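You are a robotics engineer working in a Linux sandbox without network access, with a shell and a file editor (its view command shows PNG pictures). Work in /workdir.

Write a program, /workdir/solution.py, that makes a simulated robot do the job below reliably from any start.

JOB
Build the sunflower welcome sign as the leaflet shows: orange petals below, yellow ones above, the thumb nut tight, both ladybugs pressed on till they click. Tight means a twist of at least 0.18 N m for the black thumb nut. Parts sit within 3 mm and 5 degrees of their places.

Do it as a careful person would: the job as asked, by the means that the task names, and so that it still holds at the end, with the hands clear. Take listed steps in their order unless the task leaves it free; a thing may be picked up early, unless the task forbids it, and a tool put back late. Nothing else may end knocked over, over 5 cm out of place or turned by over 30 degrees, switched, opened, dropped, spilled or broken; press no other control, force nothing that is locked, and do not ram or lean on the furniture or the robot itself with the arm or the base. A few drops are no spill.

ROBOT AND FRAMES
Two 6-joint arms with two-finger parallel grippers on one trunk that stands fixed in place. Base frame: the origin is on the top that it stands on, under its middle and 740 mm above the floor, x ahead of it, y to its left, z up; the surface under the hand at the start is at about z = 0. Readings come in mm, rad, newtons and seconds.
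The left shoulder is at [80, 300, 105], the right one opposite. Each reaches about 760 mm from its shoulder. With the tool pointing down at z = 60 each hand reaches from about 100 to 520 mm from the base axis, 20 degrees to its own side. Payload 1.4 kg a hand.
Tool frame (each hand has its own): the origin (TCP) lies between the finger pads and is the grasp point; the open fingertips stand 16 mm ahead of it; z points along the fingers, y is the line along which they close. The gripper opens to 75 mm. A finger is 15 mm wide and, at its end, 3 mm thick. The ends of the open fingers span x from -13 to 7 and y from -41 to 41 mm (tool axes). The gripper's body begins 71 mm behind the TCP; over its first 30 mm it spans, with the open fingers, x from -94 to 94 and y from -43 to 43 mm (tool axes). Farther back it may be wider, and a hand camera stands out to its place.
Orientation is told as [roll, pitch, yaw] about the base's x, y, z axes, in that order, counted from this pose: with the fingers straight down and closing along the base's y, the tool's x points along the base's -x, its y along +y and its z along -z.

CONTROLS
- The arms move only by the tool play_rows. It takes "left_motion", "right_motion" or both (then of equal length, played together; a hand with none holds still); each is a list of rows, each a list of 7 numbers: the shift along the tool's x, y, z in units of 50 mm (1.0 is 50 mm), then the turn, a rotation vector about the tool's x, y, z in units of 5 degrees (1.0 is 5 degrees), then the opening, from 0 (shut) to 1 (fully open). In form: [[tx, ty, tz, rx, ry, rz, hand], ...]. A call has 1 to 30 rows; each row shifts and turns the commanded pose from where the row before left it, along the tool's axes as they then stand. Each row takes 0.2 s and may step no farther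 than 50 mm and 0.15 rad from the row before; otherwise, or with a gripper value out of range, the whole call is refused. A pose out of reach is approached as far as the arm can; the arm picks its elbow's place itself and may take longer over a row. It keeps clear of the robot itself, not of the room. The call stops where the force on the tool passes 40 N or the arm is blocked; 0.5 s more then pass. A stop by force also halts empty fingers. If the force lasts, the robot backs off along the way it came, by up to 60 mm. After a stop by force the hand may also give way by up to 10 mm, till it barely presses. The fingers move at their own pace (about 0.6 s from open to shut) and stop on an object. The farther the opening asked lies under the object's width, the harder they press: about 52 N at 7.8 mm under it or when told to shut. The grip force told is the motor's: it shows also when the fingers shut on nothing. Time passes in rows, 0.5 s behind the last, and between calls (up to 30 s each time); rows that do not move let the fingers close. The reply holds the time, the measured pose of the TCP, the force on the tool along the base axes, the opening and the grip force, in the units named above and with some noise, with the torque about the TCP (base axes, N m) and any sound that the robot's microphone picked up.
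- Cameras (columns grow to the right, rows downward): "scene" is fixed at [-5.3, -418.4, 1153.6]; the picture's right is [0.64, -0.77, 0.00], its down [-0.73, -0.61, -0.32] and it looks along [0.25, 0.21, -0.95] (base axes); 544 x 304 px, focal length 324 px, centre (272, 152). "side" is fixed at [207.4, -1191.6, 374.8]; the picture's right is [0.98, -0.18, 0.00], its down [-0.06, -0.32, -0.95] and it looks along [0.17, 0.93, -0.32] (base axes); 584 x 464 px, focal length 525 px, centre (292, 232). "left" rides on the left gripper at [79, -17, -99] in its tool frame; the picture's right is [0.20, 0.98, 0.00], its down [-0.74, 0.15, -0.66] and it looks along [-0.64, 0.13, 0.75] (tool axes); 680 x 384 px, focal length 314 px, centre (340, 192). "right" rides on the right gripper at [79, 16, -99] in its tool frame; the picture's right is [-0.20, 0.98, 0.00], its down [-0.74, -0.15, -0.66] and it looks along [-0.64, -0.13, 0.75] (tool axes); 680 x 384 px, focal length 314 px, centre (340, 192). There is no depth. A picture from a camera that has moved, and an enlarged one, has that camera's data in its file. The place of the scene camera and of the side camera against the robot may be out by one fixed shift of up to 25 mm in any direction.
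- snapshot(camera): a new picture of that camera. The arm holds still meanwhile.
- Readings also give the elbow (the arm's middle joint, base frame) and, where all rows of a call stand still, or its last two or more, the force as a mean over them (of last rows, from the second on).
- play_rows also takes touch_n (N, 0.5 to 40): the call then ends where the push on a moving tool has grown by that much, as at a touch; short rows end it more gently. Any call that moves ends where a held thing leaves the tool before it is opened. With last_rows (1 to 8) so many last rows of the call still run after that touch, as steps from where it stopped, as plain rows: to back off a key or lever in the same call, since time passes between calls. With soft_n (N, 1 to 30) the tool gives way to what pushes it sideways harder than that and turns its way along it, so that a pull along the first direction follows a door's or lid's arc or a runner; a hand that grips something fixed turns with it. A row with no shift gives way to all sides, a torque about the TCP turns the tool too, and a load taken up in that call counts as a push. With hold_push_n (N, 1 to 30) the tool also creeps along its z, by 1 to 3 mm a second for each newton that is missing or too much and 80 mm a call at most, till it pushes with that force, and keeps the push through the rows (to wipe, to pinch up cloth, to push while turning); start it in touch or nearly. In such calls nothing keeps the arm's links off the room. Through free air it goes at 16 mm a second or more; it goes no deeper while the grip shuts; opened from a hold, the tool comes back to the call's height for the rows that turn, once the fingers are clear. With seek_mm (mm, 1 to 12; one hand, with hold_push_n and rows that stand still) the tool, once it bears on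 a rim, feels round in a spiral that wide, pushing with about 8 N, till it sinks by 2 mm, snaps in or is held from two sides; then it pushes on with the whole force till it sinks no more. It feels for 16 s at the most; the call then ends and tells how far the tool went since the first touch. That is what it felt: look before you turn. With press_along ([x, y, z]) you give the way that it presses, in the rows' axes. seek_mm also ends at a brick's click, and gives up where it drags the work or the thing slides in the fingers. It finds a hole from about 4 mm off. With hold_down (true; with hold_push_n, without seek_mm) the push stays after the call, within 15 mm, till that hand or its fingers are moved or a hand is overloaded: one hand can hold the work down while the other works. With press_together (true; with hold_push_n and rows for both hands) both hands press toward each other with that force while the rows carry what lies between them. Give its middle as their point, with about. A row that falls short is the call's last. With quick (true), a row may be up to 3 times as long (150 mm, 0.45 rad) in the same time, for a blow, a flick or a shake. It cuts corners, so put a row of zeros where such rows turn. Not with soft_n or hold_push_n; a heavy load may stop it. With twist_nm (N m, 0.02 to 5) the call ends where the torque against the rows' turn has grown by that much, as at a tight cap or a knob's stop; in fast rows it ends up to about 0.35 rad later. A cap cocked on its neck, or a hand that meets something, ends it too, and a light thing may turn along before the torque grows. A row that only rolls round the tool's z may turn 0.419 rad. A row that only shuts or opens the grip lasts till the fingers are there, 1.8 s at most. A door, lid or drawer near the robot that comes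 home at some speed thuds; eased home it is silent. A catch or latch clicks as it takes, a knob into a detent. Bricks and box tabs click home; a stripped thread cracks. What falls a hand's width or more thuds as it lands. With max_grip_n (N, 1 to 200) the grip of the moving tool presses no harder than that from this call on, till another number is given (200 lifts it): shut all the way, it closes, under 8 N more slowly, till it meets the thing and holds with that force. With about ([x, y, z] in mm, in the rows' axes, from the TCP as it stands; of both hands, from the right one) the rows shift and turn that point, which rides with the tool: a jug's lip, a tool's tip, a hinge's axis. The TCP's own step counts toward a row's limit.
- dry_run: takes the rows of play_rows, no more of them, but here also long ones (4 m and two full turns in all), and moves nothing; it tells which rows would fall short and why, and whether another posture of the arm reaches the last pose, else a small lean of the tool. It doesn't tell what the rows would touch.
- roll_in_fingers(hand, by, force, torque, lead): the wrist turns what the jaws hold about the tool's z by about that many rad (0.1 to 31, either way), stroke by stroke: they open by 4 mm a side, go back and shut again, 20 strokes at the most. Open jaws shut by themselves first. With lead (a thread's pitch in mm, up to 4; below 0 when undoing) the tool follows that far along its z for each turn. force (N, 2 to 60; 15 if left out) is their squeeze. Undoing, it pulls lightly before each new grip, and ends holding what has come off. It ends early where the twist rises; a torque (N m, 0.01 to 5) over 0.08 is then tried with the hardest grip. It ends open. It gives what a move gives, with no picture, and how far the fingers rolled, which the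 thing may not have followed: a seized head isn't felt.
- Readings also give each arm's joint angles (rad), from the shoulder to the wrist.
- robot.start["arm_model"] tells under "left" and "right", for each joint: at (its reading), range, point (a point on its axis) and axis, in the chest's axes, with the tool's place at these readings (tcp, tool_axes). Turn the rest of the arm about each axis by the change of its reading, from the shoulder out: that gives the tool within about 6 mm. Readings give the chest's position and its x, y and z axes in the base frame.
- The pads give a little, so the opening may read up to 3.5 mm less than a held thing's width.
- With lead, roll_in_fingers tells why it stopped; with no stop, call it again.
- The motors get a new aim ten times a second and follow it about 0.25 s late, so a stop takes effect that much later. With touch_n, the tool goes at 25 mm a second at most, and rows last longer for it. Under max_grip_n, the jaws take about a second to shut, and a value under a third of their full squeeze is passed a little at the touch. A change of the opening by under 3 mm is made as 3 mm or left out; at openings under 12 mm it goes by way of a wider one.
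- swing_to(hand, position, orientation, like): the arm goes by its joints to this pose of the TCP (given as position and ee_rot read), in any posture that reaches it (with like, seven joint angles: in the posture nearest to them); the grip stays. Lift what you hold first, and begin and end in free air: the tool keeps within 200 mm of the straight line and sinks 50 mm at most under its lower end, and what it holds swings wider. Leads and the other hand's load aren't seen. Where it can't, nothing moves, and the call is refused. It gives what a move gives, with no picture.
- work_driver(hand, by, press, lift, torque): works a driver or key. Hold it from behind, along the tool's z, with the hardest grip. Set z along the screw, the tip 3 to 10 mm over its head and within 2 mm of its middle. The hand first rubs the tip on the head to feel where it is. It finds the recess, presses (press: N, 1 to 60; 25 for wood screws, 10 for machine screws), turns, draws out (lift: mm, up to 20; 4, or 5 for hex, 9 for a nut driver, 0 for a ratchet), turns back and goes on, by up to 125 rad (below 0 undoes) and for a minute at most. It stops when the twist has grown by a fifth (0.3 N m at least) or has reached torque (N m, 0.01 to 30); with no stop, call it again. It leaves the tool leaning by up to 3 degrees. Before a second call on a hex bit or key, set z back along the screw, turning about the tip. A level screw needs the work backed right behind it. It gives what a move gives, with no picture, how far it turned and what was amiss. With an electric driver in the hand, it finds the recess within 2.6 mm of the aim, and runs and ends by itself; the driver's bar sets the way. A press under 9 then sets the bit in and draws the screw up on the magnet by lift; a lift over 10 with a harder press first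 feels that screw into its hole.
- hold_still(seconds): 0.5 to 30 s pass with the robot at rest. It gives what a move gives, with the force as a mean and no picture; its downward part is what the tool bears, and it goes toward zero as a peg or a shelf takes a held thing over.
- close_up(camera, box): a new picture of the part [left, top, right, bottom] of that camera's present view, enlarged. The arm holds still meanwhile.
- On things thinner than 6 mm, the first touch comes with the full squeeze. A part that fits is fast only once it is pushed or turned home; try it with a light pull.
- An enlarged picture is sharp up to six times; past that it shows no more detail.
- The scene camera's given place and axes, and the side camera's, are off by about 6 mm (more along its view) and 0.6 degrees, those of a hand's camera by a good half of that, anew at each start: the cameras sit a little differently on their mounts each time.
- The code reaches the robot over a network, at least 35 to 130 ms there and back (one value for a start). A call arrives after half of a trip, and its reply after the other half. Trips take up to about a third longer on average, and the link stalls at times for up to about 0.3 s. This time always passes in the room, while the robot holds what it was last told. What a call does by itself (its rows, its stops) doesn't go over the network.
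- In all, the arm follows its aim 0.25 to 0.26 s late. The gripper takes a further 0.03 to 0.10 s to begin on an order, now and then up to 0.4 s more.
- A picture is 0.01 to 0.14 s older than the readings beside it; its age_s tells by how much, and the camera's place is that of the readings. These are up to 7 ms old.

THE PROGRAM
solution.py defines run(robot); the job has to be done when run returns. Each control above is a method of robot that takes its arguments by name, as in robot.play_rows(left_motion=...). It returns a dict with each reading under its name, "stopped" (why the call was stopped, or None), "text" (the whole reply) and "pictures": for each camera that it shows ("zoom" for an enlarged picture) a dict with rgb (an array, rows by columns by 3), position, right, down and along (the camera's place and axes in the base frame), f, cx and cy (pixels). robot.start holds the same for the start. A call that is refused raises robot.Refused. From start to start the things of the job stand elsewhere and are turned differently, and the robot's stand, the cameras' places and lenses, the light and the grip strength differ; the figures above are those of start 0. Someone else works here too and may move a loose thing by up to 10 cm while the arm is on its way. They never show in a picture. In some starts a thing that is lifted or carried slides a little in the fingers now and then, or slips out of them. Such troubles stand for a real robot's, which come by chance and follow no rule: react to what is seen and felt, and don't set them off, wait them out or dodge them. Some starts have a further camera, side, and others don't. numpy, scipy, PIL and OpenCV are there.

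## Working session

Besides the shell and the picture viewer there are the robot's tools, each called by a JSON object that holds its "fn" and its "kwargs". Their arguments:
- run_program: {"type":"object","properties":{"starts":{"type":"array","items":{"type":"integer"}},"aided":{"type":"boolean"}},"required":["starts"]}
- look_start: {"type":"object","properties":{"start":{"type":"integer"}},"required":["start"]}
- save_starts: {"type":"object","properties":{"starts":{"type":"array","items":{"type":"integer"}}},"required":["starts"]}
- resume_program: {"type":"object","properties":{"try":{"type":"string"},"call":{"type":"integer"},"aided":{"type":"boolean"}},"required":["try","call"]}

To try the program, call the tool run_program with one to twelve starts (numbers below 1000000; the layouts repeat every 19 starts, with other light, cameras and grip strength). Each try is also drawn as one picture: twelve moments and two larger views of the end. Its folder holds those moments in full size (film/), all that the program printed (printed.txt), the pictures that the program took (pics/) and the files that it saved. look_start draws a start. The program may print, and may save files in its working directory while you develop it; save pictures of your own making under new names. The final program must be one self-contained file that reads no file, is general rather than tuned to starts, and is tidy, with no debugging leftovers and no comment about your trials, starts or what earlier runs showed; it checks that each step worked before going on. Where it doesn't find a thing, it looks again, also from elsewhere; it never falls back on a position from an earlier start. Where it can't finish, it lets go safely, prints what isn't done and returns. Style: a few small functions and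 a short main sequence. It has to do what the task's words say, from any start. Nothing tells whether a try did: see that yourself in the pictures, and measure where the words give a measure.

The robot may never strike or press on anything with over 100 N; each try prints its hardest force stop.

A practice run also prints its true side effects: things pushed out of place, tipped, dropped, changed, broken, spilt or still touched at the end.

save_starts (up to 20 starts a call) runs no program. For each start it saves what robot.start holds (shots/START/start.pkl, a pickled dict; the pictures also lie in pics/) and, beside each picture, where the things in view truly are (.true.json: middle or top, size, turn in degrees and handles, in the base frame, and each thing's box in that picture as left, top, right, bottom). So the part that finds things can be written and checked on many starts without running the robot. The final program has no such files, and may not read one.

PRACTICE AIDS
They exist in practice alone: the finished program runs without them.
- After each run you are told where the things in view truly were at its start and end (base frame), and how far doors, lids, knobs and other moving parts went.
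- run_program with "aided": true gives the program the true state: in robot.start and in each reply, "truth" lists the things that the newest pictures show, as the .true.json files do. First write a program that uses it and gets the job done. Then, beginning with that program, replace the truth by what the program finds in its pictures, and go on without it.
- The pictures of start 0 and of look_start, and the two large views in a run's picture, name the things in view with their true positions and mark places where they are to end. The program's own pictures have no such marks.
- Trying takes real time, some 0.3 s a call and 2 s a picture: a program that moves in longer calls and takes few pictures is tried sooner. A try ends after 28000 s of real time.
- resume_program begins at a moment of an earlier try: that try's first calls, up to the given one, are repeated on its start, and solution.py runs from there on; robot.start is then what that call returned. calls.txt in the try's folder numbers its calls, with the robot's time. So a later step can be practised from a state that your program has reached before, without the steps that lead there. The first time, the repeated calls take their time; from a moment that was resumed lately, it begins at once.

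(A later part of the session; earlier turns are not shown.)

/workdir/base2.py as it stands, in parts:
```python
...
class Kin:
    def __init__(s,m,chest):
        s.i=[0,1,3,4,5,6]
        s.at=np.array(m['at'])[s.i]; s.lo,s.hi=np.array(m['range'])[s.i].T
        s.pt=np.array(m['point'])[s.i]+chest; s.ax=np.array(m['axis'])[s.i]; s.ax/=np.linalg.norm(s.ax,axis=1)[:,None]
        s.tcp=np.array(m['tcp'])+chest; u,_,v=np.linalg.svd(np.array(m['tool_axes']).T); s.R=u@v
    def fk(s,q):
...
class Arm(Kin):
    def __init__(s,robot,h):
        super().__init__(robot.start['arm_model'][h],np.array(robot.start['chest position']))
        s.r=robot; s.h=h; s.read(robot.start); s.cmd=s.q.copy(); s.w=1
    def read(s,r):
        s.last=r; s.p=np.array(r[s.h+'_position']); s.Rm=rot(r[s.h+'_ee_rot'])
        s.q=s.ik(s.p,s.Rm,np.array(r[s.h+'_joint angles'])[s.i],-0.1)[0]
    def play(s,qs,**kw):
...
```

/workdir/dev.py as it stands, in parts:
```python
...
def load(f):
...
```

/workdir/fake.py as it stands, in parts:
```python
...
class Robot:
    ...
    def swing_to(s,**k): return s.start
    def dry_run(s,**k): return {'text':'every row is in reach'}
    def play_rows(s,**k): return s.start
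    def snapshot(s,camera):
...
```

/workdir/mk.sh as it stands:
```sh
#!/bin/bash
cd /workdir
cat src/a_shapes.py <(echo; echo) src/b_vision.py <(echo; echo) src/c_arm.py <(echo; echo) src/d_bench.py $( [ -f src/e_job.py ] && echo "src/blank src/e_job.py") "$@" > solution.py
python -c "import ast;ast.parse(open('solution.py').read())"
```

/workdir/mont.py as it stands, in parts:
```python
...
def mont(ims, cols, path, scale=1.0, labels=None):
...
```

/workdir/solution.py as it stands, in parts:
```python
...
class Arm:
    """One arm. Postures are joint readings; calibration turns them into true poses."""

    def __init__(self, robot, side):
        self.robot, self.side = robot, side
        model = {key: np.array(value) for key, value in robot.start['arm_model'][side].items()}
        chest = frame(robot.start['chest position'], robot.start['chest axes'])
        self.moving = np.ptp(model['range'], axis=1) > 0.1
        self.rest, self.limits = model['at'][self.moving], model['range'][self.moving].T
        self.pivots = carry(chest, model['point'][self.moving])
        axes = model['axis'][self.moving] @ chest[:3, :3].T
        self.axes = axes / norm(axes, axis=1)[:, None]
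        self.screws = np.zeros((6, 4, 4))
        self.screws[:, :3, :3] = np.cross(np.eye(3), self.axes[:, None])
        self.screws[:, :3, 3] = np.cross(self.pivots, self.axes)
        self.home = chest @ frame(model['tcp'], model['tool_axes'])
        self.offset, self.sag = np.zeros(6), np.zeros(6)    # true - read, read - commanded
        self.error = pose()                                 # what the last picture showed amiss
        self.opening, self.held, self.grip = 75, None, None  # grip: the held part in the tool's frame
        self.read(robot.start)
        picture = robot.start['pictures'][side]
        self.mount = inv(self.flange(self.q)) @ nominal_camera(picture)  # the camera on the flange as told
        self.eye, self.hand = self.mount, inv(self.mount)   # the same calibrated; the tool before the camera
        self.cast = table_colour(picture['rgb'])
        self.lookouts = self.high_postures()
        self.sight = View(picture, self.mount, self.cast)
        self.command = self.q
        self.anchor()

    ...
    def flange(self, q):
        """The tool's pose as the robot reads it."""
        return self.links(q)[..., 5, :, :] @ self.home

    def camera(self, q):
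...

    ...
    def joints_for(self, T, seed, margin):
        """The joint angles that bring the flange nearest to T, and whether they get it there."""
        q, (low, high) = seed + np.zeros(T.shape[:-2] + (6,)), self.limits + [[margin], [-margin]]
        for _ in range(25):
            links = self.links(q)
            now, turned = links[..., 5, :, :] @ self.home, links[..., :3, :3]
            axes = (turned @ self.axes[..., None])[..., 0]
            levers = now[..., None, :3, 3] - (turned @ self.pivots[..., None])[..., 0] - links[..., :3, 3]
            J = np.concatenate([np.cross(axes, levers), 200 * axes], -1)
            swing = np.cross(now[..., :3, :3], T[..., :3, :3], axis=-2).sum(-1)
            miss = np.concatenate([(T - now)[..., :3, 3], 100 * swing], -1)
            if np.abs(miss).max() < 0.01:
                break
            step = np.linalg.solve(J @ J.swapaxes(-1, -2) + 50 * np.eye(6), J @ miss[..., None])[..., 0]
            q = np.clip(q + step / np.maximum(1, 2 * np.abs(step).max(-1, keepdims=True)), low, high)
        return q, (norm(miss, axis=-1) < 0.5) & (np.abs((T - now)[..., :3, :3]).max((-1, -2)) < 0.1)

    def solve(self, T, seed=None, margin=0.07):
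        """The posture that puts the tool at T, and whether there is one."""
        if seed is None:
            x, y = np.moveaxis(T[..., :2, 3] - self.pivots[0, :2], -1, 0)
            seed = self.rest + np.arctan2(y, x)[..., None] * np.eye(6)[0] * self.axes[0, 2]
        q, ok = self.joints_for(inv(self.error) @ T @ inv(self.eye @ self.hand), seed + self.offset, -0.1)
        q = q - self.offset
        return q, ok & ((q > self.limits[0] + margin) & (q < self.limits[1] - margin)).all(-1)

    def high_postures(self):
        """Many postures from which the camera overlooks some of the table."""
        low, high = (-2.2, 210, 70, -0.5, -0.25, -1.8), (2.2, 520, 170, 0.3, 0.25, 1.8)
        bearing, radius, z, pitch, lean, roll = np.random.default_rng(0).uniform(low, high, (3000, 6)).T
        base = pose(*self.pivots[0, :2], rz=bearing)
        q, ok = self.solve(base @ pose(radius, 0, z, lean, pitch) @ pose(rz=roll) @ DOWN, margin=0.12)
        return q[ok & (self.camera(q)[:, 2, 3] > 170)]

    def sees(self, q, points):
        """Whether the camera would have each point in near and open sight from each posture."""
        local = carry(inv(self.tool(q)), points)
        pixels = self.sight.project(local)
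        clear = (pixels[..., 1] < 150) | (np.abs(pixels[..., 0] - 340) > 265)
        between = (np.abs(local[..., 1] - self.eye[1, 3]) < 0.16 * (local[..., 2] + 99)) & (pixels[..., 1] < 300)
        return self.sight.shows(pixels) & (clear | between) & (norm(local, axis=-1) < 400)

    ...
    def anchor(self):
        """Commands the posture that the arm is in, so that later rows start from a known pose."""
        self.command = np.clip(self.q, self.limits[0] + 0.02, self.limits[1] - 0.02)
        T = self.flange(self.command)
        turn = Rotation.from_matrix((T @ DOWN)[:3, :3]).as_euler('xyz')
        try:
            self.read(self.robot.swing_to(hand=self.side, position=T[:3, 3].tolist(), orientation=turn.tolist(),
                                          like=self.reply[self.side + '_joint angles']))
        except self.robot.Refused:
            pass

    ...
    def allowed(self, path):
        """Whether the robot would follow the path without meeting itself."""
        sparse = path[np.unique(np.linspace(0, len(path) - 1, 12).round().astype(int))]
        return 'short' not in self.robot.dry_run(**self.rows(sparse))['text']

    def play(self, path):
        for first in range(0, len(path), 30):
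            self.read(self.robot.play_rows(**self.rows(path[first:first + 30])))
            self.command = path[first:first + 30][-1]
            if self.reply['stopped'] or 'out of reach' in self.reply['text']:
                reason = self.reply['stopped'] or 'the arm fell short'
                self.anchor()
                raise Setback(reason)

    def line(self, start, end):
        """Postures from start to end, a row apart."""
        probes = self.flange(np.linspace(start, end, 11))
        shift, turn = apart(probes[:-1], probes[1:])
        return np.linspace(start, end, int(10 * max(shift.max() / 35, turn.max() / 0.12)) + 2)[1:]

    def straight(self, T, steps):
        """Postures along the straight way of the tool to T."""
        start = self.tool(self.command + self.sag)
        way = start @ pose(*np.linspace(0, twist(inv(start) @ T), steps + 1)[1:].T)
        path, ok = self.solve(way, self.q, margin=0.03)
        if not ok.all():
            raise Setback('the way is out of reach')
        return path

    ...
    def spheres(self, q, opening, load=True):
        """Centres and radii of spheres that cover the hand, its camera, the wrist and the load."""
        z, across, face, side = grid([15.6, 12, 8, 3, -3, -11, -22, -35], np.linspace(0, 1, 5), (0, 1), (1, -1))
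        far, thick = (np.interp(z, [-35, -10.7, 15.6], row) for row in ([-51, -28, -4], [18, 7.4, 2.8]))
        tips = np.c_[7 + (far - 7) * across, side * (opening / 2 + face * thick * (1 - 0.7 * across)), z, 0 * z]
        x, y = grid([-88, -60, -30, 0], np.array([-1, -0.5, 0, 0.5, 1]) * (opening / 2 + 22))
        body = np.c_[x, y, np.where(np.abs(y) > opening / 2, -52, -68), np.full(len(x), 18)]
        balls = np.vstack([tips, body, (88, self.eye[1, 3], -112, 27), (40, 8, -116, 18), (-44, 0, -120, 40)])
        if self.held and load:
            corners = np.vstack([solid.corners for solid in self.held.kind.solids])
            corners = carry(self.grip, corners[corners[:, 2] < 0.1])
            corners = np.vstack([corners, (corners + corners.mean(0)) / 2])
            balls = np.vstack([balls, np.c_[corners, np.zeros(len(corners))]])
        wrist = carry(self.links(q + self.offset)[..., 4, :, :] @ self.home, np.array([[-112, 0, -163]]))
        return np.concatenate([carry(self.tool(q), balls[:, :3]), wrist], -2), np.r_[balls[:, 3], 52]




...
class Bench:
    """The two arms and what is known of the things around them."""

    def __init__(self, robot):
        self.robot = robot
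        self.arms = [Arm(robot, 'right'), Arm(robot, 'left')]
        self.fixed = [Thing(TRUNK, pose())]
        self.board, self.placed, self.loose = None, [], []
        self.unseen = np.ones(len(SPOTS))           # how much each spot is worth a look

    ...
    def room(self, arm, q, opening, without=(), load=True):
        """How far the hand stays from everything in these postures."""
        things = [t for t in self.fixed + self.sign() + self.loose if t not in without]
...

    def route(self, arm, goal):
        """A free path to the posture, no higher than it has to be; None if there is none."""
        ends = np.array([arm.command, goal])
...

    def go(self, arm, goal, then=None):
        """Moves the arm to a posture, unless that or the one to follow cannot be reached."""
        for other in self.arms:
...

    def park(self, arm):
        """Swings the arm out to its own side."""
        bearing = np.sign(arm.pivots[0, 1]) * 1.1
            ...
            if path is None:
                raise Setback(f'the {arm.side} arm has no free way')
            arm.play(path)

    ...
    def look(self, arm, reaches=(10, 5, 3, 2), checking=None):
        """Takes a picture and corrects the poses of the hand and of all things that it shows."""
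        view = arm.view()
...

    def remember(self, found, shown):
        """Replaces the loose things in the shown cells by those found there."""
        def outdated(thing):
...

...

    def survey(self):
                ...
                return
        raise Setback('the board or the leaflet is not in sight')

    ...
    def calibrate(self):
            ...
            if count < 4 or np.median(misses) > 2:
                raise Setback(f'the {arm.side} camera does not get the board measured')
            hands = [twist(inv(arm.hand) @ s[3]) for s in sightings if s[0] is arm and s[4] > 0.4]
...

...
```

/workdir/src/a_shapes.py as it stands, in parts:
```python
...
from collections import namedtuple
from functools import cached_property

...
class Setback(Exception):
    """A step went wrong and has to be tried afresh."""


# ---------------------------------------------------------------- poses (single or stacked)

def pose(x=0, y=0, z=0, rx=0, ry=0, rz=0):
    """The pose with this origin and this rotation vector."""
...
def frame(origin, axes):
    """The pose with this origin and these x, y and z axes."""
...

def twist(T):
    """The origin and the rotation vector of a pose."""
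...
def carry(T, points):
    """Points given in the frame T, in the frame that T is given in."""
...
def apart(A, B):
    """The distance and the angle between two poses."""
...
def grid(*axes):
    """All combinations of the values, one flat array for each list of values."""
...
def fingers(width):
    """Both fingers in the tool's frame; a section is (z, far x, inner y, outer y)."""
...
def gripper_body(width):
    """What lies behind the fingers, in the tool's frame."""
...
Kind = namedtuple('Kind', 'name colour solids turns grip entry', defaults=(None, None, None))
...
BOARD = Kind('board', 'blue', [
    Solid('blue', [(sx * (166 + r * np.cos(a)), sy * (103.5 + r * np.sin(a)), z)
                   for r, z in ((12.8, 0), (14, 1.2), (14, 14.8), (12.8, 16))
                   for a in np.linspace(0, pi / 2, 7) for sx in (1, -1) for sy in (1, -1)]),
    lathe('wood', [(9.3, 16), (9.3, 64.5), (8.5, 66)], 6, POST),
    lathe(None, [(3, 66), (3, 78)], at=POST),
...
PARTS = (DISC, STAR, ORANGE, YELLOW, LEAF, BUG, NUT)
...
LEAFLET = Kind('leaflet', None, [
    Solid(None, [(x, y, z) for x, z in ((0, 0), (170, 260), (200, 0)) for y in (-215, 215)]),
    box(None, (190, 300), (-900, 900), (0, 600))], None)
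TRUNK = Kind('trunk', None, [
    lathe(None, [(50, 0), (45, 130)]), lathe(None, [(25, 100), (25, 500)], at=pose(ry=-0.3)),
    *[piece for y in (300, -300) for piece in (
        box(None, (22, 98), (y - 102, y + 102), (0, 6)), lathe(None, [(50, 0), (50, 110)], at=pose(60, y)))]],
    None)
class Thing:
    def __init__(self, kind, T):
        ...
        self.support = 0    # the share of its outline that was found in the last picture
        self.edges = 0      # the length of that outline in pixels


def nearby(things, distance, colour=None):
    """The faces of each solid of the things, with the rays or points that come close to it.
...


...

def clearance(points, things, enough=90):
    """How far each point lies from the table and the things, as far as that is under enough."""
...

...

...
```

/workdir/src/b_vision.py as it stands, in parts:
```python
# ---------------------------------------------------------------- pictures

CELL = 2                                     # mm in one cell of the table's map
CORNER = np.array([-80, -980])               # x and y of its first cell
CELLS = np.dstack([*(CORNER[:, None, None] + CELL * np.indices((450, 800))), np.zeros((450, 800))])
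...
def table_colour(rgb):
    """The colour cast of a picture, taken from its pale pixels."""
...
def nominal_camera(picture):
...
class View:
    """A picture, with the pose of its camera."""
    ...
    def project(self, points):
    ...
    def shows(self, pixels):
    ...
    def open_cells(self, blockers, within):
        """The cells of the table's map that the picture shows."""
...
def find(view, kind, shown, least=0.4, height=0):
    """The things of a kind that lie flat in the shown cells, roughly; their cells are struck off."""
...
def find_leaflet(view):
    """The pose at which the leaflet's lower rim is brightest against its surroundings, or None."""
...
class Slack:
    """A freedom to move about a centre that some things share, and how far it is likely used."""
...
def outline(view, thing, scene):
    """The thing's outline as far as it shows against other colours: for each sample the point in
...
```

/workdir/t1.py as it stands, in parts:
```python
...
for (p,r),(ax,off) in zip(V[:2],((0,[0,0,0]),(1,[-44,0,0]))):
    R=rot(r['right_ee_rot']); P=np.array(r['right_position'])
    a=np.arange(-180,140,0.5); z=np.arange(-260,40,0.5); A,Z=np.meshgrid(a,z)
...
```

```bash
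cd /workdir && cat > src/c_arm.py <<'E'
# ---------------------------------------------------------------- the arms

DOWN = pose(ry=pi)                                          # the tool, fingers down
ROW = np.array([50] * 3 + [pi / 36] * 3)                    # the units of a row
FRICTION = np.array([10, 22, -20, 17, 17, -16]) / 1000      # how far each joint may stick
FADE = np.linspace(1.4, 0.6, 8)                             # a shake that dies away


class Arm:
    """One arm. Postures are joint readings; calibration turns them into true poses."""

    def __init__(self, robot, side):
        self.robot, self.side = robot, side
        model = {key: np.array(value) for key, value in robot.start['arm_model'][side].items()}
        chest = frame(robot.start['chest position'], robot.start['chest axes'])
        self.moving = np.ptp(model['range'], axis=1) > 0.1
        self.rest, self.limits = model['at'][self.moving], model['range'][self.moving].T
        self.pivots = carry(chest, model['point'][self.moving])
        axes = model['axis'][self.moving] @ chest[:3, :3].T
        self.axes = axes / norm(axes, axis=1)[:, None]
        self.screws = np.zeros((6, 4, 4))
        self.screws[:, :3, :3] = np.cross(np.eye(3), self.axes[:, None])
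        self.screws[:, :3, 3] = np.cross(self.pivots, self.axes)
        self.home = chest @ frame(model['tcp'], model['tool_axes'])
        self.bias = np.zeros(12)        # what the six joints' readings lack, and the tool's shift and turn
        self.error = pose()             # what else the last picture showed amiss
        self.sag = np.zeros(6)          # the readings less the command, at rest
        self.opening, self.held, self.grip = 75, None, None     # grip: the held part in the tool's frame
        self.read(robot.start)
        picture = robot.start['pictures'][side]
        self.mount = inv(self.flange(self.q)) @ nominal_camera(picture)
        self.cast = table_colour(picture['rgb'])
        self.sight = View(picture, self.mount, self.cast)       # the camera in the tool's frame
        self.lookouts = self.high_postures()
        self.fresh = np.ones(len(self.lookouts))
        self.anchor()

    def links(self, q):
        turns = (q - self.rest)[..., None, None]
        joints = np.eye(4) + np.sin(turns) * self.screws + (1 - np.cos(turns)) * (self.screws @ self.screws)
        for k in range(1, 6):
            joints[..., k, :, :] = joints[..., k - 1, :, :] @ joints[..., k, :, :]
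        return joints

    def flange(self, q):
        """The tool's pose as the robot reads it."""
        return self.links(q)[..., 5, :, :] @ self.home

    def tool(self, q, change=0):
        """The tool's true pose."""
        bias = self.bias + change
        return self.error @ self.flange(q + bias[..., :6]) @ pose(*bias[..., 6:].T)

    def joints_for(self, T, seed):
        """The joint angles that bring the flange nearest to T, and whether they get it there."""
        q = seed + np.zeros(T.shape[:-2] + (6,))
        for _ in range(20):
            links = self.links(q)
            now, turned = links[..., 5, :, :] @ self.home, links[..., :3, :3]
            axes = (turned @ self.axes[..., None])[..., 0]
            levers = now[..., None, :3, 3] - (turned @ self.pivots[..., None])[..., 0] - links[..., :3, 3]
            J = np.concatenate([np.cross(axes, levers), 200 * axes], -1)
            swing = np.cross(now[..., :3, :3], T[..., :3, :3], axis=-2).sum(-1)
            miss = np.concatenate([(T - now)[..., :3, 3], 100 * swing], -1)
            if (np.abs(miss) < 0.01).all():
                break
            step = np.linalg.solve(J @ J.swapaxes(-1, -2) + 50 * np.eye(6), J @ miss[..., None])[..., 0]
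            step /= np.maximum(1, 2 * np.abs(step).max(-1, keepdims=True))
            q = np.clip(q + step, self.limits[0] - 0.1, self.limits[1] + 0.1)
        return q, (norm(miss, axis=-1) < 0.5) & (np.abs((T - now)[..., :3, :3]).max((-1, -2)) < 0.1)

    def solve(self, T, seed=None, margin=0.07):
        """The posture that puts the tool at T, and whether there is one."""
        if seed is None:
            x, y = np.moveaxis(T[..., :2, 3] - self.pivots[0, :2], -1, 0)
            seed = self.rest + np.arctan2(y, x)[..., None] * np.eye(6)[0] * self.axes[0, 2]
        q, ok = self.joints_for(inv(self.error) @ T @ inv(pose(*self.bias[6:])), seed + self.bias[:6])
        q = q - self.bias[:6]
        return q, ok & ((q > self.limits[0] + margin) & (q < self.limits[1] - margin)).all(-1)

    def high_postures(self):
        """Many postures from which the camera overlooks some of the table."""
        low, high = (-2.2, 210, 70, -0.5, -0.25, -1.8), (2.2, 520, 170, 0.3, 0.25, 1.8)
        bearing, radius, z, pitch, lean, roll = np.random.default_rng(0).uniform(low, high, (3000, 6)).T
        base = pose(*self.pivots[0, :2], rz=bearing)
        q, ok = self.solve(base @ pose(radius, 0, z, lean, pitch) @ pose(rz=roll) @ DOWN, margin=0.12)
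        return q[ok & ((self.tool(q) @ self.mount)[:, 2, 3] > 170)]

    def sees(self, q, points):
        """Whether the camera would have each point in near and open sight from each posture."""
        local = carry(inv(self.tool(q)), points)
        pixels = self.sight.project(local)
        clear = (pixels[..., 1] < 150) | (np.abs(pixels[..., 0] - 340) > 265)
        between = (np.abs(local[..., 1] - self.mount[1, 3]) < 0.16 * (local[..., 2] + 99)) & (pixels[..., 1] < 300)
        return self.sight.shows(pixels) & (clear | between) & (norm(local, axis=-1) < 400)

    def read(self, reply):
        turn = Rotation.from_euler('xyz', reply[self.side + '_ee_rot']).as_rotvec()
        seed = np.array(reply[self.side + '_joint angles'])[self.moving]
        self.width, self.reply = reply[self.side + '_width'], reply
        self.follow(pose(*reply[self.side + '_position'], *turn) @ DOWN, seed)

    def follow(self, flange, seed):
        self.q = self.joints_for(flange, seed)[0]
        if self.held:
            self.held.T = self.tool(self.q) @ self.grip

    def anchor(self):
        """Commands the posture that the arm is in, so that later rows start from a known pose."""
        self.command = np.clip(self.q, self.limits[0] + 0.02, self.limits[1] - 0.02)
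        T = self.flange(self.command)
        turn = Rotation.from_matrix((T @ DOWN)[:3, :3]).as_euler('xyz')
        try:
            self.read(self.robot.swing_to(hand=self.side, position=T[:3, 3].tolist(), orientation=turn.tolist(),
                                          like=self.reply[self.side + '_joint angles']))
        except self.robot.Refused:
            pass

    def rows(self, path):
        poses = self.flange(np.vstack([self.command, path]))
        steps = twist(inv(poses[:-1]) @ poses[1:]) / ROW
        return {self.side + '_motion': [[*row, self.opening / 75] for row in steps.tolist()]}

    def allowed(self, path):
        """Whether the robot would follow the path without meeting itself."""
        sparse = path[np.unique(np.linspace(0, len(path) - 1, 12).round().astype(int))]
        return 'short' not in self.robot.dry_run(**self.rows(sparse))['text']

    def play(self, path):
        for first in range(0, len(path), 30):
            self.read(self.robot.play_rows(**self.rows(path[first:first + 30])))
            self.command = path[first:first + 30][-1]
            if self.reply['stopped'] or 'out of reach' in self.reply['text']:
                reason = self.reply['stopped'] or 'the arm fell short'
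                self.anchor()
                raise Setback(reason)

    def line(self, start, end):
        """Postures from start to end, a row apart."""
        probes = self.flange(np.linspace(start, end, 11))
        shift, turn = apart(probes[:-1], probes[1:])
        return np.linspace(start, end, int(10 * max(shift.max() / 35, turn.max() / 0.12)) + 2)[1:]

    def straight(self, T, stride):
        """Postures along the straight way of the tool to T, a stride apart."""
        start = self.tool(self.command + self.sag)
        shift, turn = apart(start, T)
        steps = np.linspace(0, twist(inv(start) @ T), int(max(shift / stride, turn / 0.03)) + 2)[1:]
        path, ok = self.solve(start @ pose(*steps.T), self.q, margin=0.03)
        if not ok.all():
            raise Setback('the way is out of reach')
        return path

    def glide(self, T, stride=6, fade=FADE):
        """Moves the tool straight to T, with a shake that keeps the joints from sticking."""
        path = self.straight(T, stride)
        strength = np.r_[np.full(len(path) - 1, 1.1), fade]
        path = np.vstack([path[:-1], path[[-1] * len(fade)]])
        shake = FRICTION * (strength * (-1) ** np.arange(len(path)))[:, None]
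        self.play(np.vstack([np.repeat(path + shake, 2, 0), path[-1:]]) - self.sag)

    def settle(self, T):
        """Glides to T in free air, and notes how far the joints sag there."""
        self.glide(T)
        self.sag = np.clip(self.q - self.command, -0.02, 0.02)

    def set_opening(self, opening):
        if min(opening, 75) != self.opening:
            self.opening = min(opening, 75)
            self.play(np.array([self.command] * 3))

    def view(self):
        picture = self.robot.snapshot(camera=self.side)['pictures'][self.side]
        self.error = pose()
        self.follow(nominal_camera(picture) @ inv(self.mount), self.q)
        return View(picture, self.tool(self.q) @ self.sight.T, self.cast)

    def gripper(self):
        return Thing(Kind('gripper', 'black', fingers(self.width) + gripper_body(self.width)), self.tool(self.q))

    def find_fingers(self):
        """Measures where the camera sits against the open fingers; tells whether they were seen well."""
        view, gripper = self.view(), self.gripper()
        fit(view, [gripper], [], [Slack(gripper.T, (4, 4, 4, 0.004, 0.004, 0.004), [gripper])], (18, 9, 4, 2, 2))
        if gripper.support > 0.7:
            self.sight.T = inv(gripper.T) @ view.T
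        return gripper.support > 0.7

    def spheres(self, q, opening, load=True):
        """Centres and radii of spheres that cover the hand, its camera, the wrist and the load."""
        z, across, face, side = grid([15.6, 12, 8, 3, -3, -11, -22, -35], np.linspace(0, 1, 5), (0, 1), (1, -1))
        far, thick = (np.interp(z, [-35, -10.7, 15.6], row) for row in ([-51, -28, -4], [18, 7.4, 2.8]))
        tips = np.c_[7 + (far - 7) * across, side * (opening / 2 + face * thick * (1 - 0.7 * across)), z, 0 * z]
        x, y = grid([-88, -60, -30, 0], np.array([-1, -0.5, 0, 0.5, 1]) * (opening / 2 + 22))
        body = np.c_[x, y, np.where(np.abs(y) > opening / 2, -52, -68), np.full(len(x), 18)]
        balls = np.vstack([tips, body, (88, self.mount[1, 3], -112, 27), (40, 8, -116, 18), (-44, 0, -120, 40)])
        if self.held and load:
            underside = carry(self.grip, footprint(self.held.kind))
            balls = np.vstack([balls, np.c_[underside, np.zeros(len(underside))]])
        wrist = carry(self.links(q + self.bias[:6])[..., 4, :, :] @ self.home, np.array([[-112, 0, -163]]))
        return np.concatenate([carry(self.tool(q), balls[:, :3]), wrist], -2), np.r_[balls[:, 3], 52]
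E
python - <<'E'
s=open('/workdir/src/a_shapes.py').read()
s=s.replace('''def nearby(''','''def footprint(kind):
    """Points all over the underside of a part."""
    corners = np.vstack([solid.corners for solid in kind.solids]) * [1, 1, 0]
    points = np.vstack([corners * share for share in (1, 0.75, 0.5, 0.25, 0)])
    return points[np.unique(points // 9, axis=0, return_index=True)[1]]


def nearby(''')
open('/workdir/src/a_shapes.py','w').write(s)
E
cat > src/d_bench.py <<'E'
# ---------------------------------------------------------------- what is on the table

FLAT = (12, 12, 0.1, 0.002, 0.002, 0.25)            # spreads: a loose part on the table,
SEATED = (0.3, 0.3, 0.15, 0.003, 0.003, 0.015)      # a part on its pegs,
DOUBTFUL = (3, 3, 4, 0.1, 0.1, 0.1)                 # a part that may have missed them,
HELD = (3, 1, 1.5, 0.02, 0.05, 0.05)                # a part in the fingers,
RESTING = (0.4, 0.4, 0.03, 2e-4, 2e-4, 0.002)       # the board since the last picture,
CALIBRATED = (0.7, 0.7, 0.7, 0.003, 0.003, 0.003)   # a hand against its calibration,
BIAS = np.array([0.025] * 6 + [1] * 3 + [0.005] * 3)    # an arm that is not calibrated yet
SPOTS = CELLS[5::10, 5::10].reshape(-1, 3)


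def slack_of(thing, spread, riders=()):
    """A thing's own slack; a round thing does not show its turn."""
    return Slack(thing.T, (*spread[:5], spread[5] if len(thing.kind.turns) > 1 else 1e-5), [thing, *riders])


class Bench:
    """The two arms and what is known of the things around them."""

    def __init__(self, robot):
        self.robot = robot
        self.arms = [Arm(robot, 'right'), Arm(robot, 'left')]
        self.fixed = [Thing(TRUNK, pose())]
        self.board, self.placed, self.loose = None, [], []
        self.unseen = np.ones(len(SPOTS))           # how much each spot is worth a look
        self.doubt = np.diag(np.r_[BIAS, BIAS, 0, 0, 0] ** 2)   # of both biases and the board's x, y and turn

    def sign(self):
        return [self.board] + self.placed if self.board else []

    def things(self, without=()):
        return [thing for thing in self.fixed + self.sign() + self.loose if thing not in without]

    def room(self, arm, q, opening, without=(), load=True):
        """How far the hand stays from everything in these postures."""
        centres, radii = arm.spheres(q, opening, load)
        return (clearance(centres, self.things(without), radii + 30) - radii).min(-1)

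    def route(self, arm, goal):
        """A free path to the posture, no higher than it has to be; None if there is none."""
        ends = np.array([arm.command, goal])
        least = min(self.room(arm, ends, arm.width).min(), 15)
        for rise in (0, 0.06, 0.12, 0.2, 0.3, 0.45):
            up, over = ends - rise * np.eye(6)[1]
            legs = [arm.line(arm.command, up), arm.line(up, over), arm.line(over, goal)]
            way = np.linspace(up, over, 4 * len(legs[1]))
            if (self.room(arm, way, arm.width).min() >= (20 if len(legs[1]) > 1 else least - 1)
                    and self.room(arm, np.vstack(legs), arm.width).min() > least - 3):
                return np.vstack([np.vstack([leg, leg[-1:]]) for leg in legs] if rise else legs[1])

    def go(self, arm, goal, then=None):
        """Moves the arm to a posture, unless that or the one to follow cannot be reached."""
        for other in self.arms:
            if other is not arm:
                self.park(other)
        path = self.route(arm, goal - arm.sag)
        if path is None or not arm.allowed(path if then is None else np.vstack([path, then])):
            return False
        arm.play(np.vstack([path, path[-1:]]))
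        return True

    def park(self, arm):
        """Swings the arm out to its own side."""
        bearing = np.sign(arm.pivots[0, 1]) * 1.1
        goal = arm.solve(pose(*arm.pivots[0, :2], rz=bearing) @ pose(270, 0, 135) @ DOWN)[0]
        if np.abs(arm.command - goal).max() > 0.1:
            path = self.route(arm, goal)
            if path is None:
                raise Setback(f'the {arm.side} arm has no free way')
            arm.play(path)

    def overlook(self, arms, points, worth=1):
        """Moves one of the arms to a fresh place from which it sees many of the points; gives that arm."""
        choices = []
        for arm in arms:
            gain = (arm.sees(arm.lookouts, points) * worth).sum(1) * arm.fresh
            gain *= 1 - 0.1 * np.abs(arm.lookouts - arm.q).max(1)
            choices += [(gain[k], arm, k) for k in np.argsort(-gain)[:60]]
        for _, arm, k in sorted(choices, key=lambda choice: -choice[0]):
            q, arm.fresh[k] = arm.lookouts[k], 0.2
            if self.room(arm, q, arm.width) > 25 and self.go(arm, q):
                arm.fresh = np.minimum(arm.fresh, 0.2 + norm((arm.lookouts - q) * [0.4, 1, 1, 1, 2, 0.6], axis=1))
                return arm
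        raise Setback('there is no place to look from')

    def look(self, arm, checking=None):
        """Takes a picture and corrects the poses of the hand and of all things that it shows."""
        view, gripper = arm.view(), arm.gripper()
        held, blockers = [arm.held] if arm.held else [], [gripper] + self.fixed
        known, effect = self.sign() + held, self.effect(arm)
        before, shared = [thing.T for thing in known], effect @ self.doubt @ effect.T
        slacks = [Slack(gripper.T, CALIBRATED, [view, gripper] + held), slack_of(self.board, RESTING, self.placed)]
        slacks += [slack_of(thing, HELD) for thing in held]
        slacks += [slack_of(thing, DOUBTFUL if thing is checking else SEATED, thing.riders) for thing in self.placed]
        fit(view, known, blockers, slacks, (45, 30, 20, 12, 6) if shared.max() > 40 else (12, 6), shared)
        shown = view.open_cells(blockers + known, 560)
        found = [thing for kind in PARTS for thing in find(view, kind, shown.copy())]
        slacks += [slack_of(thing, FLAT) for thing in found]
        left = fit(view, known + found, blockers, slacks, (8, 4, 2, 2), shared)
        if self.board.edges > 200 and self.board.support < 0.5:
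            for thing, T in zip(known, before):
                thing.T = T
            raise BoardLost('the board is not where it was')
        self.learn(effect, shared + block_diag(*[slack.covariance for slack in slacks[:2]]),
                   np.r_[slacks[0].used, slacks[1].used], left[:12, :12])
        arm.error = gripper.T @ inv(arm.tool(arm.q))
        if held:
            arm.grip = inv(gripper.T) @ arm.held.T
        self.remember([thing for thing in found if thing.support > 0.6], shown)
        return view

    def effect(self, arm):
        """How the slacks of the hand and the board follow from the values that are in doubt."""
        effect, first = np.zeros((12, 27)), 12 * self.arms.index(arm)
        effect[:6, first:first + 12] = twist(inv(arm.tool(arm.q)) @ arm.tool(arm.q, 1e-4 * np.eye(12))).T / 1e-4
        effect[[6, 7, 11], [24, 25, 26]] = 1
        return effect

    def learn(self, effect, expected, used, left):
        """Carries what a picture told about the two slacks over to the arms' calibration."""
        self.doubt[24:, 24:] += np.diag(np.square(RESTING)[[0, 1, 5]])
        gain = self.doubt @ effect.T @ inv(expected)
        self.doubt += np.diag(np.r_[BIAS, BIAS, 0, 0, 0] / 60) ** 2 - gain @ (expected - left) @ gain.T
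        for arm, change in zip(self.arms, (gain @ used)[:24].reshape(2, 12)):
            arm.bias += change

    def remember(self, found, shown):
        """Replaces the loose things in the shown cells by those found there."""
        def outdated(thing):
            cells = (carry(thing.T, footprint(thing.kind))[:, :2] - CORNER) // CELL
            cells = np.clip(cells, 0, np.array(shown.shape) - 1).astype(int)
            return shown[tuple(cells.T)].mean() > 0.8 or any(apart(thing.T, t.T)[0] < 22 for t in found)

        self.loose = [thing for thing in self.loose if not outdated(thing)] + found
        self.unseen[cv2.erode(shown.view(np.uint8), np.ones((15, 15)))[5::10, 5::10].ravel() > 0] = 0

    def scene(self, box=None):
        """The scene camera's picture, or an enlarged part of it."""
        if box is None:
            picture = self.robot.snapshot(camera='scene')['pictures']['scene']
            self.cast = table_colour(picture['rgb'])
        else:
            picture = self.robot.close_up(camera='scene', box=box)['pictures']['zoom']
        return View(picture, nominal_camera(picture), self.cast)

    def survey(self):
        """Finds the board and the leaflet, roughly, with the scene camera."""
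        for arm in self.arms:
            self.park(arm)
        view = self.scene()
        boards, leaflet = find(view, BOARD, view.open_cells([], 3000)), find_leaflet(view)
        if not boards or leaflet is None:
            raise Setback('the board or the leaflet is not in sight')
        pixels = view.project(carry(boards[0].T, BOARD.solids[0].corners))
        view = self.scene(np.clip([pixels.min(0) - 12, pixels.max(0) + 12], 0, view.size).astype(int).ravel().tolist())
        boards = [Thing(BOARD, boards[0].T @ pose(rz=turn)) for turn in (0, pi)]
        for board in boards:
            fit(view, [board], [], [slack_of(board, (20, 20, 10, 0.01, 0.01, 0.1))], (40, 20, 10, 5, 3))
        x, y, _, _, _, turn = twist(max(boards, key=lambda board: board.support).T)
        self.board = self.board or boards[0]
        motion = pose(x, y, rz=turn) @ inv(self.board.T)
        for thing in self.sign():
            thing.T = motion @ thing.T
        self.fixed = [Thing(TRUNK, pose()), Thing(LEAFLET, leaflet)]
        self.doubt = block_diag(self.doubt[:24, :24], np.diag([18, 18, 0.03]) ** 2)

    def calibrate(self, arm, views):
        """Measures the board from several places, and with it the errors of the arm's readings."""
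        marks = np.vstack([BOARD.solids[0].corners[::8]] + [solid.centre for solid in BOARD.solids[1:]])
        for _ in range(3 * views):
            self.overlook([arm], carry(self.board.T, marks))
            with suppress(BoardLost):
                self.look(arm)
                views -= 1
            if not views:
                return
        raise Setback(f'the {arm.side} camera does not get the board measured')

    def explore(self, enough):
        """Looks over the table until enough() holds or all of it has been seen."""
        self.unseen *= clearance(SPOTS + [0, 0, 10], self.fixed + self.sign(), 20) > 5
        for _ in range(30):
            if enough() or max((arm.sees(arm.lookouts, SPOTS) * self.unseen).sum(1).max() for arm in self.arms) < 8:
                return
            arm = self.overlook(self.arms, SPOTS, self.unseen)
            self.unseen[arm.sees(arm.q, SPOTS)] *= 0.5
            self.look(arm)
E
python - <<'E'
s=open('/workdir/src/a_shapes.py').read()
s=s.replace("from functools","from contextlib import suppress\nfrom functools")
s=s.replace('''tried afresh."""
''','''tried afresh."""


class BoardLost(Setback):
    """The board has to be found anew."""
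''')
s=s.replace("        self.edges = 0      # the length of that outline in pixels\n","        self.edges = 0      # the length of that outline in pixels\n        self.riders = []    # the parts that sit on it\n")
a=s.index("def clearance")
s=s[:a]+'''def clearance(points, things, enough):
    """How far each point lies from the table and the things, as far as that is under enough."""
    flat, enough = points.reshape(-1, 3), np.broadcast_to(enough, points.shape[:-1]).ravel()
    result, square = np.minimum(flat[:, 2], enough), (flat ** 2).sum(1)

    def distance(centre):
        return np.sqrt(np.abs(square - flat @ (2 * centre) + centre @ centre)) - enough

    for planes, close in nearby(things, distance):
        gap = (flat[close] @ planes[:, :3].T + planes[:, 3]).max(1)
        result[close] = np.minimum(result[close], gap)
    return result.reshape(points.shape[:-1])
'''
open('/workdir/src/a_shapes.py','w').write(s)
E
cat > src/dbg.py <<'E'


# ---- development only
import time, pickle
np.set_printoptions(precision=2, suppress=True, linewidth=200)
_n = [0]
def draw(view, things, scene, name):
    im = view.rgb[..., ::-1].astype(np.uint8).copy()
    for t in things:
        o = outline(view, t, scene)
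        for p in o[1]: cv2.circle(im, tuple(int(x) for x in p + .5), 0, (255, 255, 0) if t.support > .6 else (255, 0, 255), -1)
    cv2.imwrite(name, im[::-1, ::-1])
def tw(T): return (twist(T) * [1, 1, 1, 57.3, 57.3, 57.3]).round(1)
_fit = fit
def fit(view, things, blockers, slacks, reaches, shared=0):
    r = _fit(view, things, blockers, slacks, reaches, shared)
    if reaches[-1] < 5:
        _n[0] += 1
        draw(view, things, things + blockers, f'f{_n[0]:03d}.jpg')
        print(f'   fit{_n[0]}', *[(s.used * [1, 1, 1, 57.3, 57.3, 57.3]).round(1) for s in slacks[:1]], ' '.join(f'{t.kind.name[:2]}{t.support:.2f}/{t.edges:.0f}' for t in things if t.edges))
    return r
E
cat > src/e_test.py <<'E'
def run(robot):
    bench = Bench(robot)
    for arm in bench.arms: arm.find_fingers()
    bench.survey(); print(tw(bench.board.T), tw(bench.fixed[1].T))
    for arm in bench.arms: bench.calibrate(arm, 4); print(tw(bench.board.T))
    bench.explore(lambda: len(bench.loose) >= 19)
    for a in bench.arms: print(a.side, a.bias[:6] * 1000, a.bias[6:] * [1, 1, 1, 1000, 1000, 1000])
    print([sum(t.kind is k for t in bench.loose) for k in PARTS], tw(bench.board.T), time.process_time())
    pickle.dump(dict(board=bench.board.T, leaflet=bench.fixed[1].T, loose=[(t.kind.name, t.T) for t in bench.loose], arms=[(a.bias, a.sight.T) for a in bench.arms], unseen=bench.unseen), open('map.pkl', 'wb'))
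E
./mk.sh src/dbg.py src/e_test.py
```

```text
(no output)
```

{"fn": "run_program", "kwargs": {"starts": [0,5]}}

```text
start 0: the program ran to its end; ended at 364 s after 142 calls; force stops 0; side effects: none; picture: runs/018_start0/film.png
truly, at the start (base frame, mm): blue sign board middle [312.0, -262.0, 39.0], turned 2.0 degrees; orange petal middle [258.0, 19.0, 6.0], turned 0.0 degrees; orange petal middle [258.0, 82.0, 6.0], turned 1.0 degrees; orange petal middle [323.0, 195.0, 6.0], turned 144.0 degrees; orange petal middle [188.0, -70.0, 6.0], turned -1.0 degrees; orange petal middle [516.0, 3.0, 6.0], turned -141.0 degrees; orange petal middle [445.0, 115.0, 6.0], turned 34.0 degrees; star plate middle [469.0, -490.0, 8.0], turned -100.0 degrees; yellow petal middle [329.0, 340.0, 6.0], turned 11.0 degrees; yellow petal middle [194.0, 260.0, 6.0], turned 157.0 degrees; yellow petal middle [382.0, 10.0, 6.0], turned 23.0 degrees; yellow petal middle [479.0, 233.0, 6.0], turned -154.0 degrees; yellow petal middle [493.0, 315.0, 6.0], turned 6.0 degrees; yellow petal middle [651.0, 183.0, 6.0], turned -28.0 degrees; brown seed disc middle [290.0, -636.0, 11.0], turned -89.0 degrees; green wooden leaf middle [37.0, -456.0, 6.0], turned -6.0 degrees
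truly, at the end (base frame, mm): blue sign board middle [312.0, -262.0, 39.0], turned 2.0 degrees; orange petal middle [258.0, 19.0, 6.0], turned 0.0 degrees; orange petal middle [258.0, 82.0, 6.0], turned 1.0 degrees; orange petal middle [323.0, 195.0, 6.0], turned 144.0 degrees; orange petal middle [188.0, -70.0, 6.0], turned -1.0 degrees; orange petal middle [516.0, 3.0, 6.0], turned -141.0 degrees; orange petal middle [445.0, 115.0, 6.0], turned 34.0 degrees; star plate middle [469.0, -490.0, 8.0], turned -100.0 degrees; yellow petal middle [329.0, 340.0, 6.0], turned 11.0 degrees; yellow petal middle [194.0, 260.0, 6.0], turned 157.0 degrees; yellow petal middle [382.0, 10.0, 6.0], turned 23.0 degrees; yellow petal middle [479.0, 233.0, 6.0], turned -154.0 degrees; yellow petal middle [493.0, 315.0, 6.0], turned 6.0 degrees; yellow petal middle [651.0, 183.0, 6.0], turned -28.0 degrees; brown seed disc middle [290.0, -636.0, 11.0], turned -89.0 degrees; green wooden leaf middle [37.0, -456.0, 6.0], turned -6.0 degrees
 -0.3 -0.   0.  -0.2] bo0.97/1427 st0.85/537 or0.23/148
[ 307.  -256.4    0.    -0.    -0.     2.8]
   fit9 [ 4.5  2.5 -1.3  0.2 -0.8 -1.1] bo0.97/1081 or0.97/281 or0.97/126 ye0.92/85 la0.98/76
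   fit10 [ 0.4  0.   2.1  0.2 -0.1 -0.3] bo0.97/1297 th1.00/49
   fit11 [-0.5  0.7 -0.1 -0.3 -0.2 -0.2] bo0.95/1406
   fit12 [-2.9 -1.3 -2.4  0.4 -0.2  0.5] bo0.92/1004 or1.00/122 or1.00/367 or0.98/167 or0.92/175 or1.00/153 ye0.97/167 ye0.81/160
[ 309.4 -263.     0.     0.    -0.     1.4]
   fit13 [ 1.1 -0.3  1.5  0.2  0.4 -0.1] se0.98/321 th0.06/62
   fit14 [0. 0. 0. 0. 0. 0.] 
   fit15 [-0.   0.1  0.1  0.   0.  -0. ] le1.00/168 la1.00/88 th0.21/60 th0.25/45
   fit16 [ 0.1  0.   1.4 -0.1  0.3 -0. ] or0.99/244 ye0.99/162 ye0.99/156 ye1.00/174
   fit17 [-0.7  0.6 -0.9 -0.1 -0.4 -0.4] bo0.93/81 or0.99/350 or0.69/115 ye0.98/184 ye0.81/238
   fit18 [ 0.9  0.2  1.3 -0.2  0.3  0. ] bo0.93/651 or0.99/127 or0.98/126 or0.97/121 le1.00/200
   fit19 [0. 0. 0. 0. 0. 0.] 
   fit20 [0. 0. 0. 0. 0. 0.] 
   fit21 [-0.1 -0.1 -0.   0.  -0.  -0. ] th0.04/92
   fit22 [-1.6  1.2 -1.2 -0.  -0.1  0.2] bo0.93/100
   fit23 [ 2.2 -0.4 -0.1  0.4  0.1  0.2] bo1.00/212 or1.00/135 or0.96/163 or0.97/288 or0.97/119 or0.99/118 ye0.78/120 ye0.84/133
   fit24 [0. 0. 0. 0. 0. 0.] 
   fit25 [0. 0. 0. 0. 0. 0.] 
   fit26 [ 0.1  0.1  0.1 -0.   0.1 -0. ] se0.88/199 la0.99/70 th0.79/118
   fit27 [-0.  -0.   0.2 -0.  -0.   0. ] st0.12/823 th0.31/65
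   fit28 [ 0.4 -0.8 -2.5  0.3  0.1  0.1] ye0.98/342 ye0.97/214
   fit29 [ 1.6 -0.4  1.3 -0.2  0.5  0.1] bo0.94/1121
   fit30 [-0.7  0.9  0.1 -0.3  0.  -0.4] bo0.66/69 or0.44/210 ye1.00/210
   fit31 [ 0.1  0.   0.   0.   0.  -0. ] th0.09/81 th0.12/89
   fit32 [-1.   0.5 -0.5 -0.2  0.1 -0.1] bo0.86/606 st0.79/455
   fit33 [0. 0. 0. 0. 0. 0.] 
   fit34 [0. 0. 0. 0. 0. 0.] 
   fit35 [-0.8 -0.1 -0.6  0.1 -0.  -0.1] bo0.94/546
   fit36 [0. 0. 0. 0. 0. 0.] 
   fit37 [ 0.  -0.2  0.1  0.   0.  -0. ] or0.99/200 or0.79/169 or0.98/179
   fit38 [0. 0. 0. 0. 0. 0.] 
   fit39 [-0.1 -0.3  1.1  0.1  0.1 -0. ] bo1.00/224 le0.99/278 la0.98/81
   fit40 [-0.2 -0.3 -0.8  0.2 -0.1  0.1] bo0.87/652 or0.99/274 ye1.00/225
   fit41 [-0.2  0.3 -1.2 -0.   0.2  0. ] st0.77/950 le0.84/155
   fit42 [ 0.2  0.1  0.1 -0.   0.1  0. ] th0.14/63 th0.17/70
right [-12.92  -0.25  10.73  16.1  -14.73   6.71] [-0.36  0.42 -1.68  1.09 -4.33 -0.21]
left [18.3  -3.49  0.63 -2.16  9.   32.19] [ 1.73  1.57 -0.73 -1.3  -5.47 -2.9 ]
[0, 1, 6, 6, 2, 2, 1] [ 307.2 -263.3    0.     0.     0.     1.3] 145.524759433

start 5: the program ran to its end; ended at 404 s after 146 calls; force stops 0; side effects: none; picture: runs/018_start5/film.png
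truly, at the start (base frame, mm): blue sign board middle [298.0, -323.0, 39.0], turned -87.0 degrees; orange petal middle [115.0, 32.0, 6.0], turned -137.0 degrees; orange petal middle [285.0, -11.0, 6.0], turned 4.0 degrees; orange petal middle [431.0, -90.0, 6.0], turned -12.0 degrees; orange petal middle [605.0, 34.0, 6.0], turned 119.0 degrees; orange petal middle [520.0, -246.0, 6.0], turned -137.0 degrees; orange petal middle [473.0, -7.0, 6.0], turned -12.0 degrees; star plate middle [409.0, -596.0, 8.0], turned -89.0 degrees; yellow petal middle [418.0, 267.0, 6.0], turned 177.0 degrees; yellow petal middle [264.0, 121.0, 6.0], turned -169.0 degrees; yellow petal middle [378.0, 63.0, 6.0], turned 0.0 degrees; yellow petal middle [135.0, 202.0, 6.0], turned 100.0 degrees; yellow petal middle [501.0, 152.0, 6.0], turned 58.0 degrees; yellow petal middle [399.0, 169.0, 6.0], turned -173.0 degrees; brown seed disc middle [172.0, -594.0, 11.0], turned -78.0 degrees; green wooden leaf middle [415.0, -793.0, 6.0], turned 179.0 degrees
truly, at the end (base frame, mm): blue sign board middle [298.0, -323.0, 39.0], turned -87.0 degrees; orange petal middle [115.0, 32.0, 6.0], turned -137.0 degrees; orange petal middle [285.0, -11.0, 6.0], turned 4.0 degrees; orange petal middle [431.0, -90.0, 6.0], turned -12.0 degrees; orange petal middle [605.0, 34.0, 6.0], turned 119.0 degrees; orange petal middle [520.0, -246.0, 6.0], turned -137.0 degrees; orange petal middle [473.0, -7.0, 6.0], turned -12.0 degrees; star plate middle [409.0, -596.0, 8.0], turned -89.0 degrees; yellow petal middle [418.0, 267.0, 6.0], turned 177.0 degrees; yellow petal middle [264.0, 121.0, 6.0], turned -169.0 degrees; yellow petal middle [378.0, 63.0, 6.0], turned 0.0 degrees; yellow petal middle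 [135.0, 202.0, 6.0], turned 100.0 degrees; yellow petal middle [501.0, 152.0, 6.0], turned 58.0 degrees; yellow petal middle [399.0, 169.0, 6.0], turned -173.0 degrees; brown seed disc middle [172.0, -594.0, 11.0], turned -78.0 degrees; green wooden leaf middle [415.0, -793.0, 6.0], turned 179.0 degrees
.7 -0.2] bo0.97/1199 le0.80/120 th0.82/124
   fit8 [-0.3 -0.6 -0.2 -0.  -0.2  0.1] bo0.97/1294 or0.99/287
[ 299.3 -321.8    0.     0.     0.   -86.4]
   fit9 [-5.7 10.7  6.3 -2.3 -0.6 -3.2] bo0.97/1265 ye0.25/105
   fit10 [ 0.5 -1.7 -2.1  0.4 -0.2 -0.2] bo0.94/1179 or0.95/233 or0.89/212 th0.30/64
   fit11 [ 1.1 -0.1  0.7  0.   0.2 -0.4] bo0.95/1218
   fit12 [ 1.   1.  -1.1  0.   0.4 -0.4] bo0.91/1240 or0.94/262
[ 299.1 -321.9    0.     0.     0.   -86.7]
   fit13 [ 0.1 -0.   0.2  0.   0.1 -0. ] le0.83/192
   fit14 [-0.1  0.4  2.6 -0.2  0.2  0. ] st0.18/329 ye0.66/162 ye0.90/230 ye0.98/189
   fit15 [0. 0. 0. 0. 0. 0.] 
   fit16 [ 0.1  0.1  0.7 -0.1  0.1  0. ] le0.99/199 le0.92/158
   fit17 [ 0.1  0.2  0.7 -0.   0.3 -0. ] or0.78/277 ye0.98/218 ye0.99/182 ye0.99/169 ye1.00/279 ye0.73/106
   fit18 [0. 0. 0. 0. 0. 0.] 
   fit19 [-2.9  0.5 -2.3 -0.3 -0.1 -0. ] bo0.83/819 or0.92/258 or0.90/160 or0.99/138
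   fit20 [0. 0. 0. 0. 0. 0.] 
   fit21 [0. 0. 0. 0. 0. 0.] 
   fit22 [ 0.   0.  -1.4  0.   0.2  0.2] bo0.98/339 st0.78/1025 le0.37/192 th0.25/102 th0.23/91
   fit23 [0. 0. 0. 0. 0. 0.] 
   fit24 [-0.  0. -0.  0. -0. -0.] or0.33/301
   fit25 [-0.2  0.   0.  -0.  -0.  -0. ] st0.13/395 th0.38/71
   fit26 [ 0.1  0.8  1.7 -0.4  0.   0. ] or0.92/256 ye0.99/240 th0.15/108
   fit27 [-0.1 -0.2 -0.3  0.  -0.   0. ] la0.91/130
   fit28 [0. 0. 0. 0. 0. 0.] 
   fit29 [ 1.  -0.4  0.9 -0.2  0.6  0.1] bo0.90/951 or0.44/186
   fit30 [-1.5  0.1 -1.9 -0.2 -0.4  0.2] bo0.99/887 st0.77/542 le0.90/167 la1.00/71
   fit31 [-0.4  2.7  1.7 -0.6 -0.4  0.3] bo0.94/512 se0.98/398 st0.86/388 la1.00/69
   fit32 [0. 0. 0. 0. 0. 0.] 
   fit33 [0. 0. 0. 0. 0. 0.] 
   fit34 [ 0.2 -0.3  0.7  0.1  0.1  0. ] le0.94/210 le1.00/174
   fit35 [-0.6 -0.3 -0.9  0.2 -0.2 -0.1] bo0.89/632 or0.64/205 or1.00/255
   fit36 [ 0.1  1.2  0.7 -0.3 -0.  -0.1] bo0.81/324 or0.92/186 th0.30/73 th0.22/71
   fit37 [-0.2 -0.4 -0.1  0.   0.   0.1] bo0.96/289 la0.98/104
   fit38 [0. 0. 0. 0. 0. 0.] 
   fit39 [-0.  -0.1 -0.1  0.  -0.   0. ] bo0.99/82
   fit40 [ 0.3 -1.2 -1.6  0.3 -0.1  0.2] bo0.81/666 or0.95/151 or0.82/94 or0.95/236 or0.96/72 ye0.83/125 ye0.99/148 ye0.95/177
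   fit41 [-0.3 -0.4  0.   0.  -0.   0.1] bo0.91/338
   fit42 [-0.5 -0.2 -0.7 -0.  -0.3 -0. ] bo0.98/982 th0.98/66
right [ 5.55  1.32 -2.97  4.09 19.16 38.44] [-0.9   0.03 -0.08 -0.73 -1.55  1.46]
left [-7.72  4.07 17.91 21.85  9.04 53.86] [-0.02 -0.5  -1.11  0.88 -3.57 -1.59]
[1, 1, 4, 6, 2, 0, 1] [ 299.3 -322.6   -0.    -0.     0.   -86.6] 150.033455445
```

```bash
cd /workdir && python - <<'E'
from mont import mont; import cv2
d='runs/018_start5/'
n=list(range(13,43))
mont([cv2.imread(d+f'f{k:03d}.jpg') for k in n],5,'tmp/m.png',0.58,n)
E
```

```text
(no output)
```

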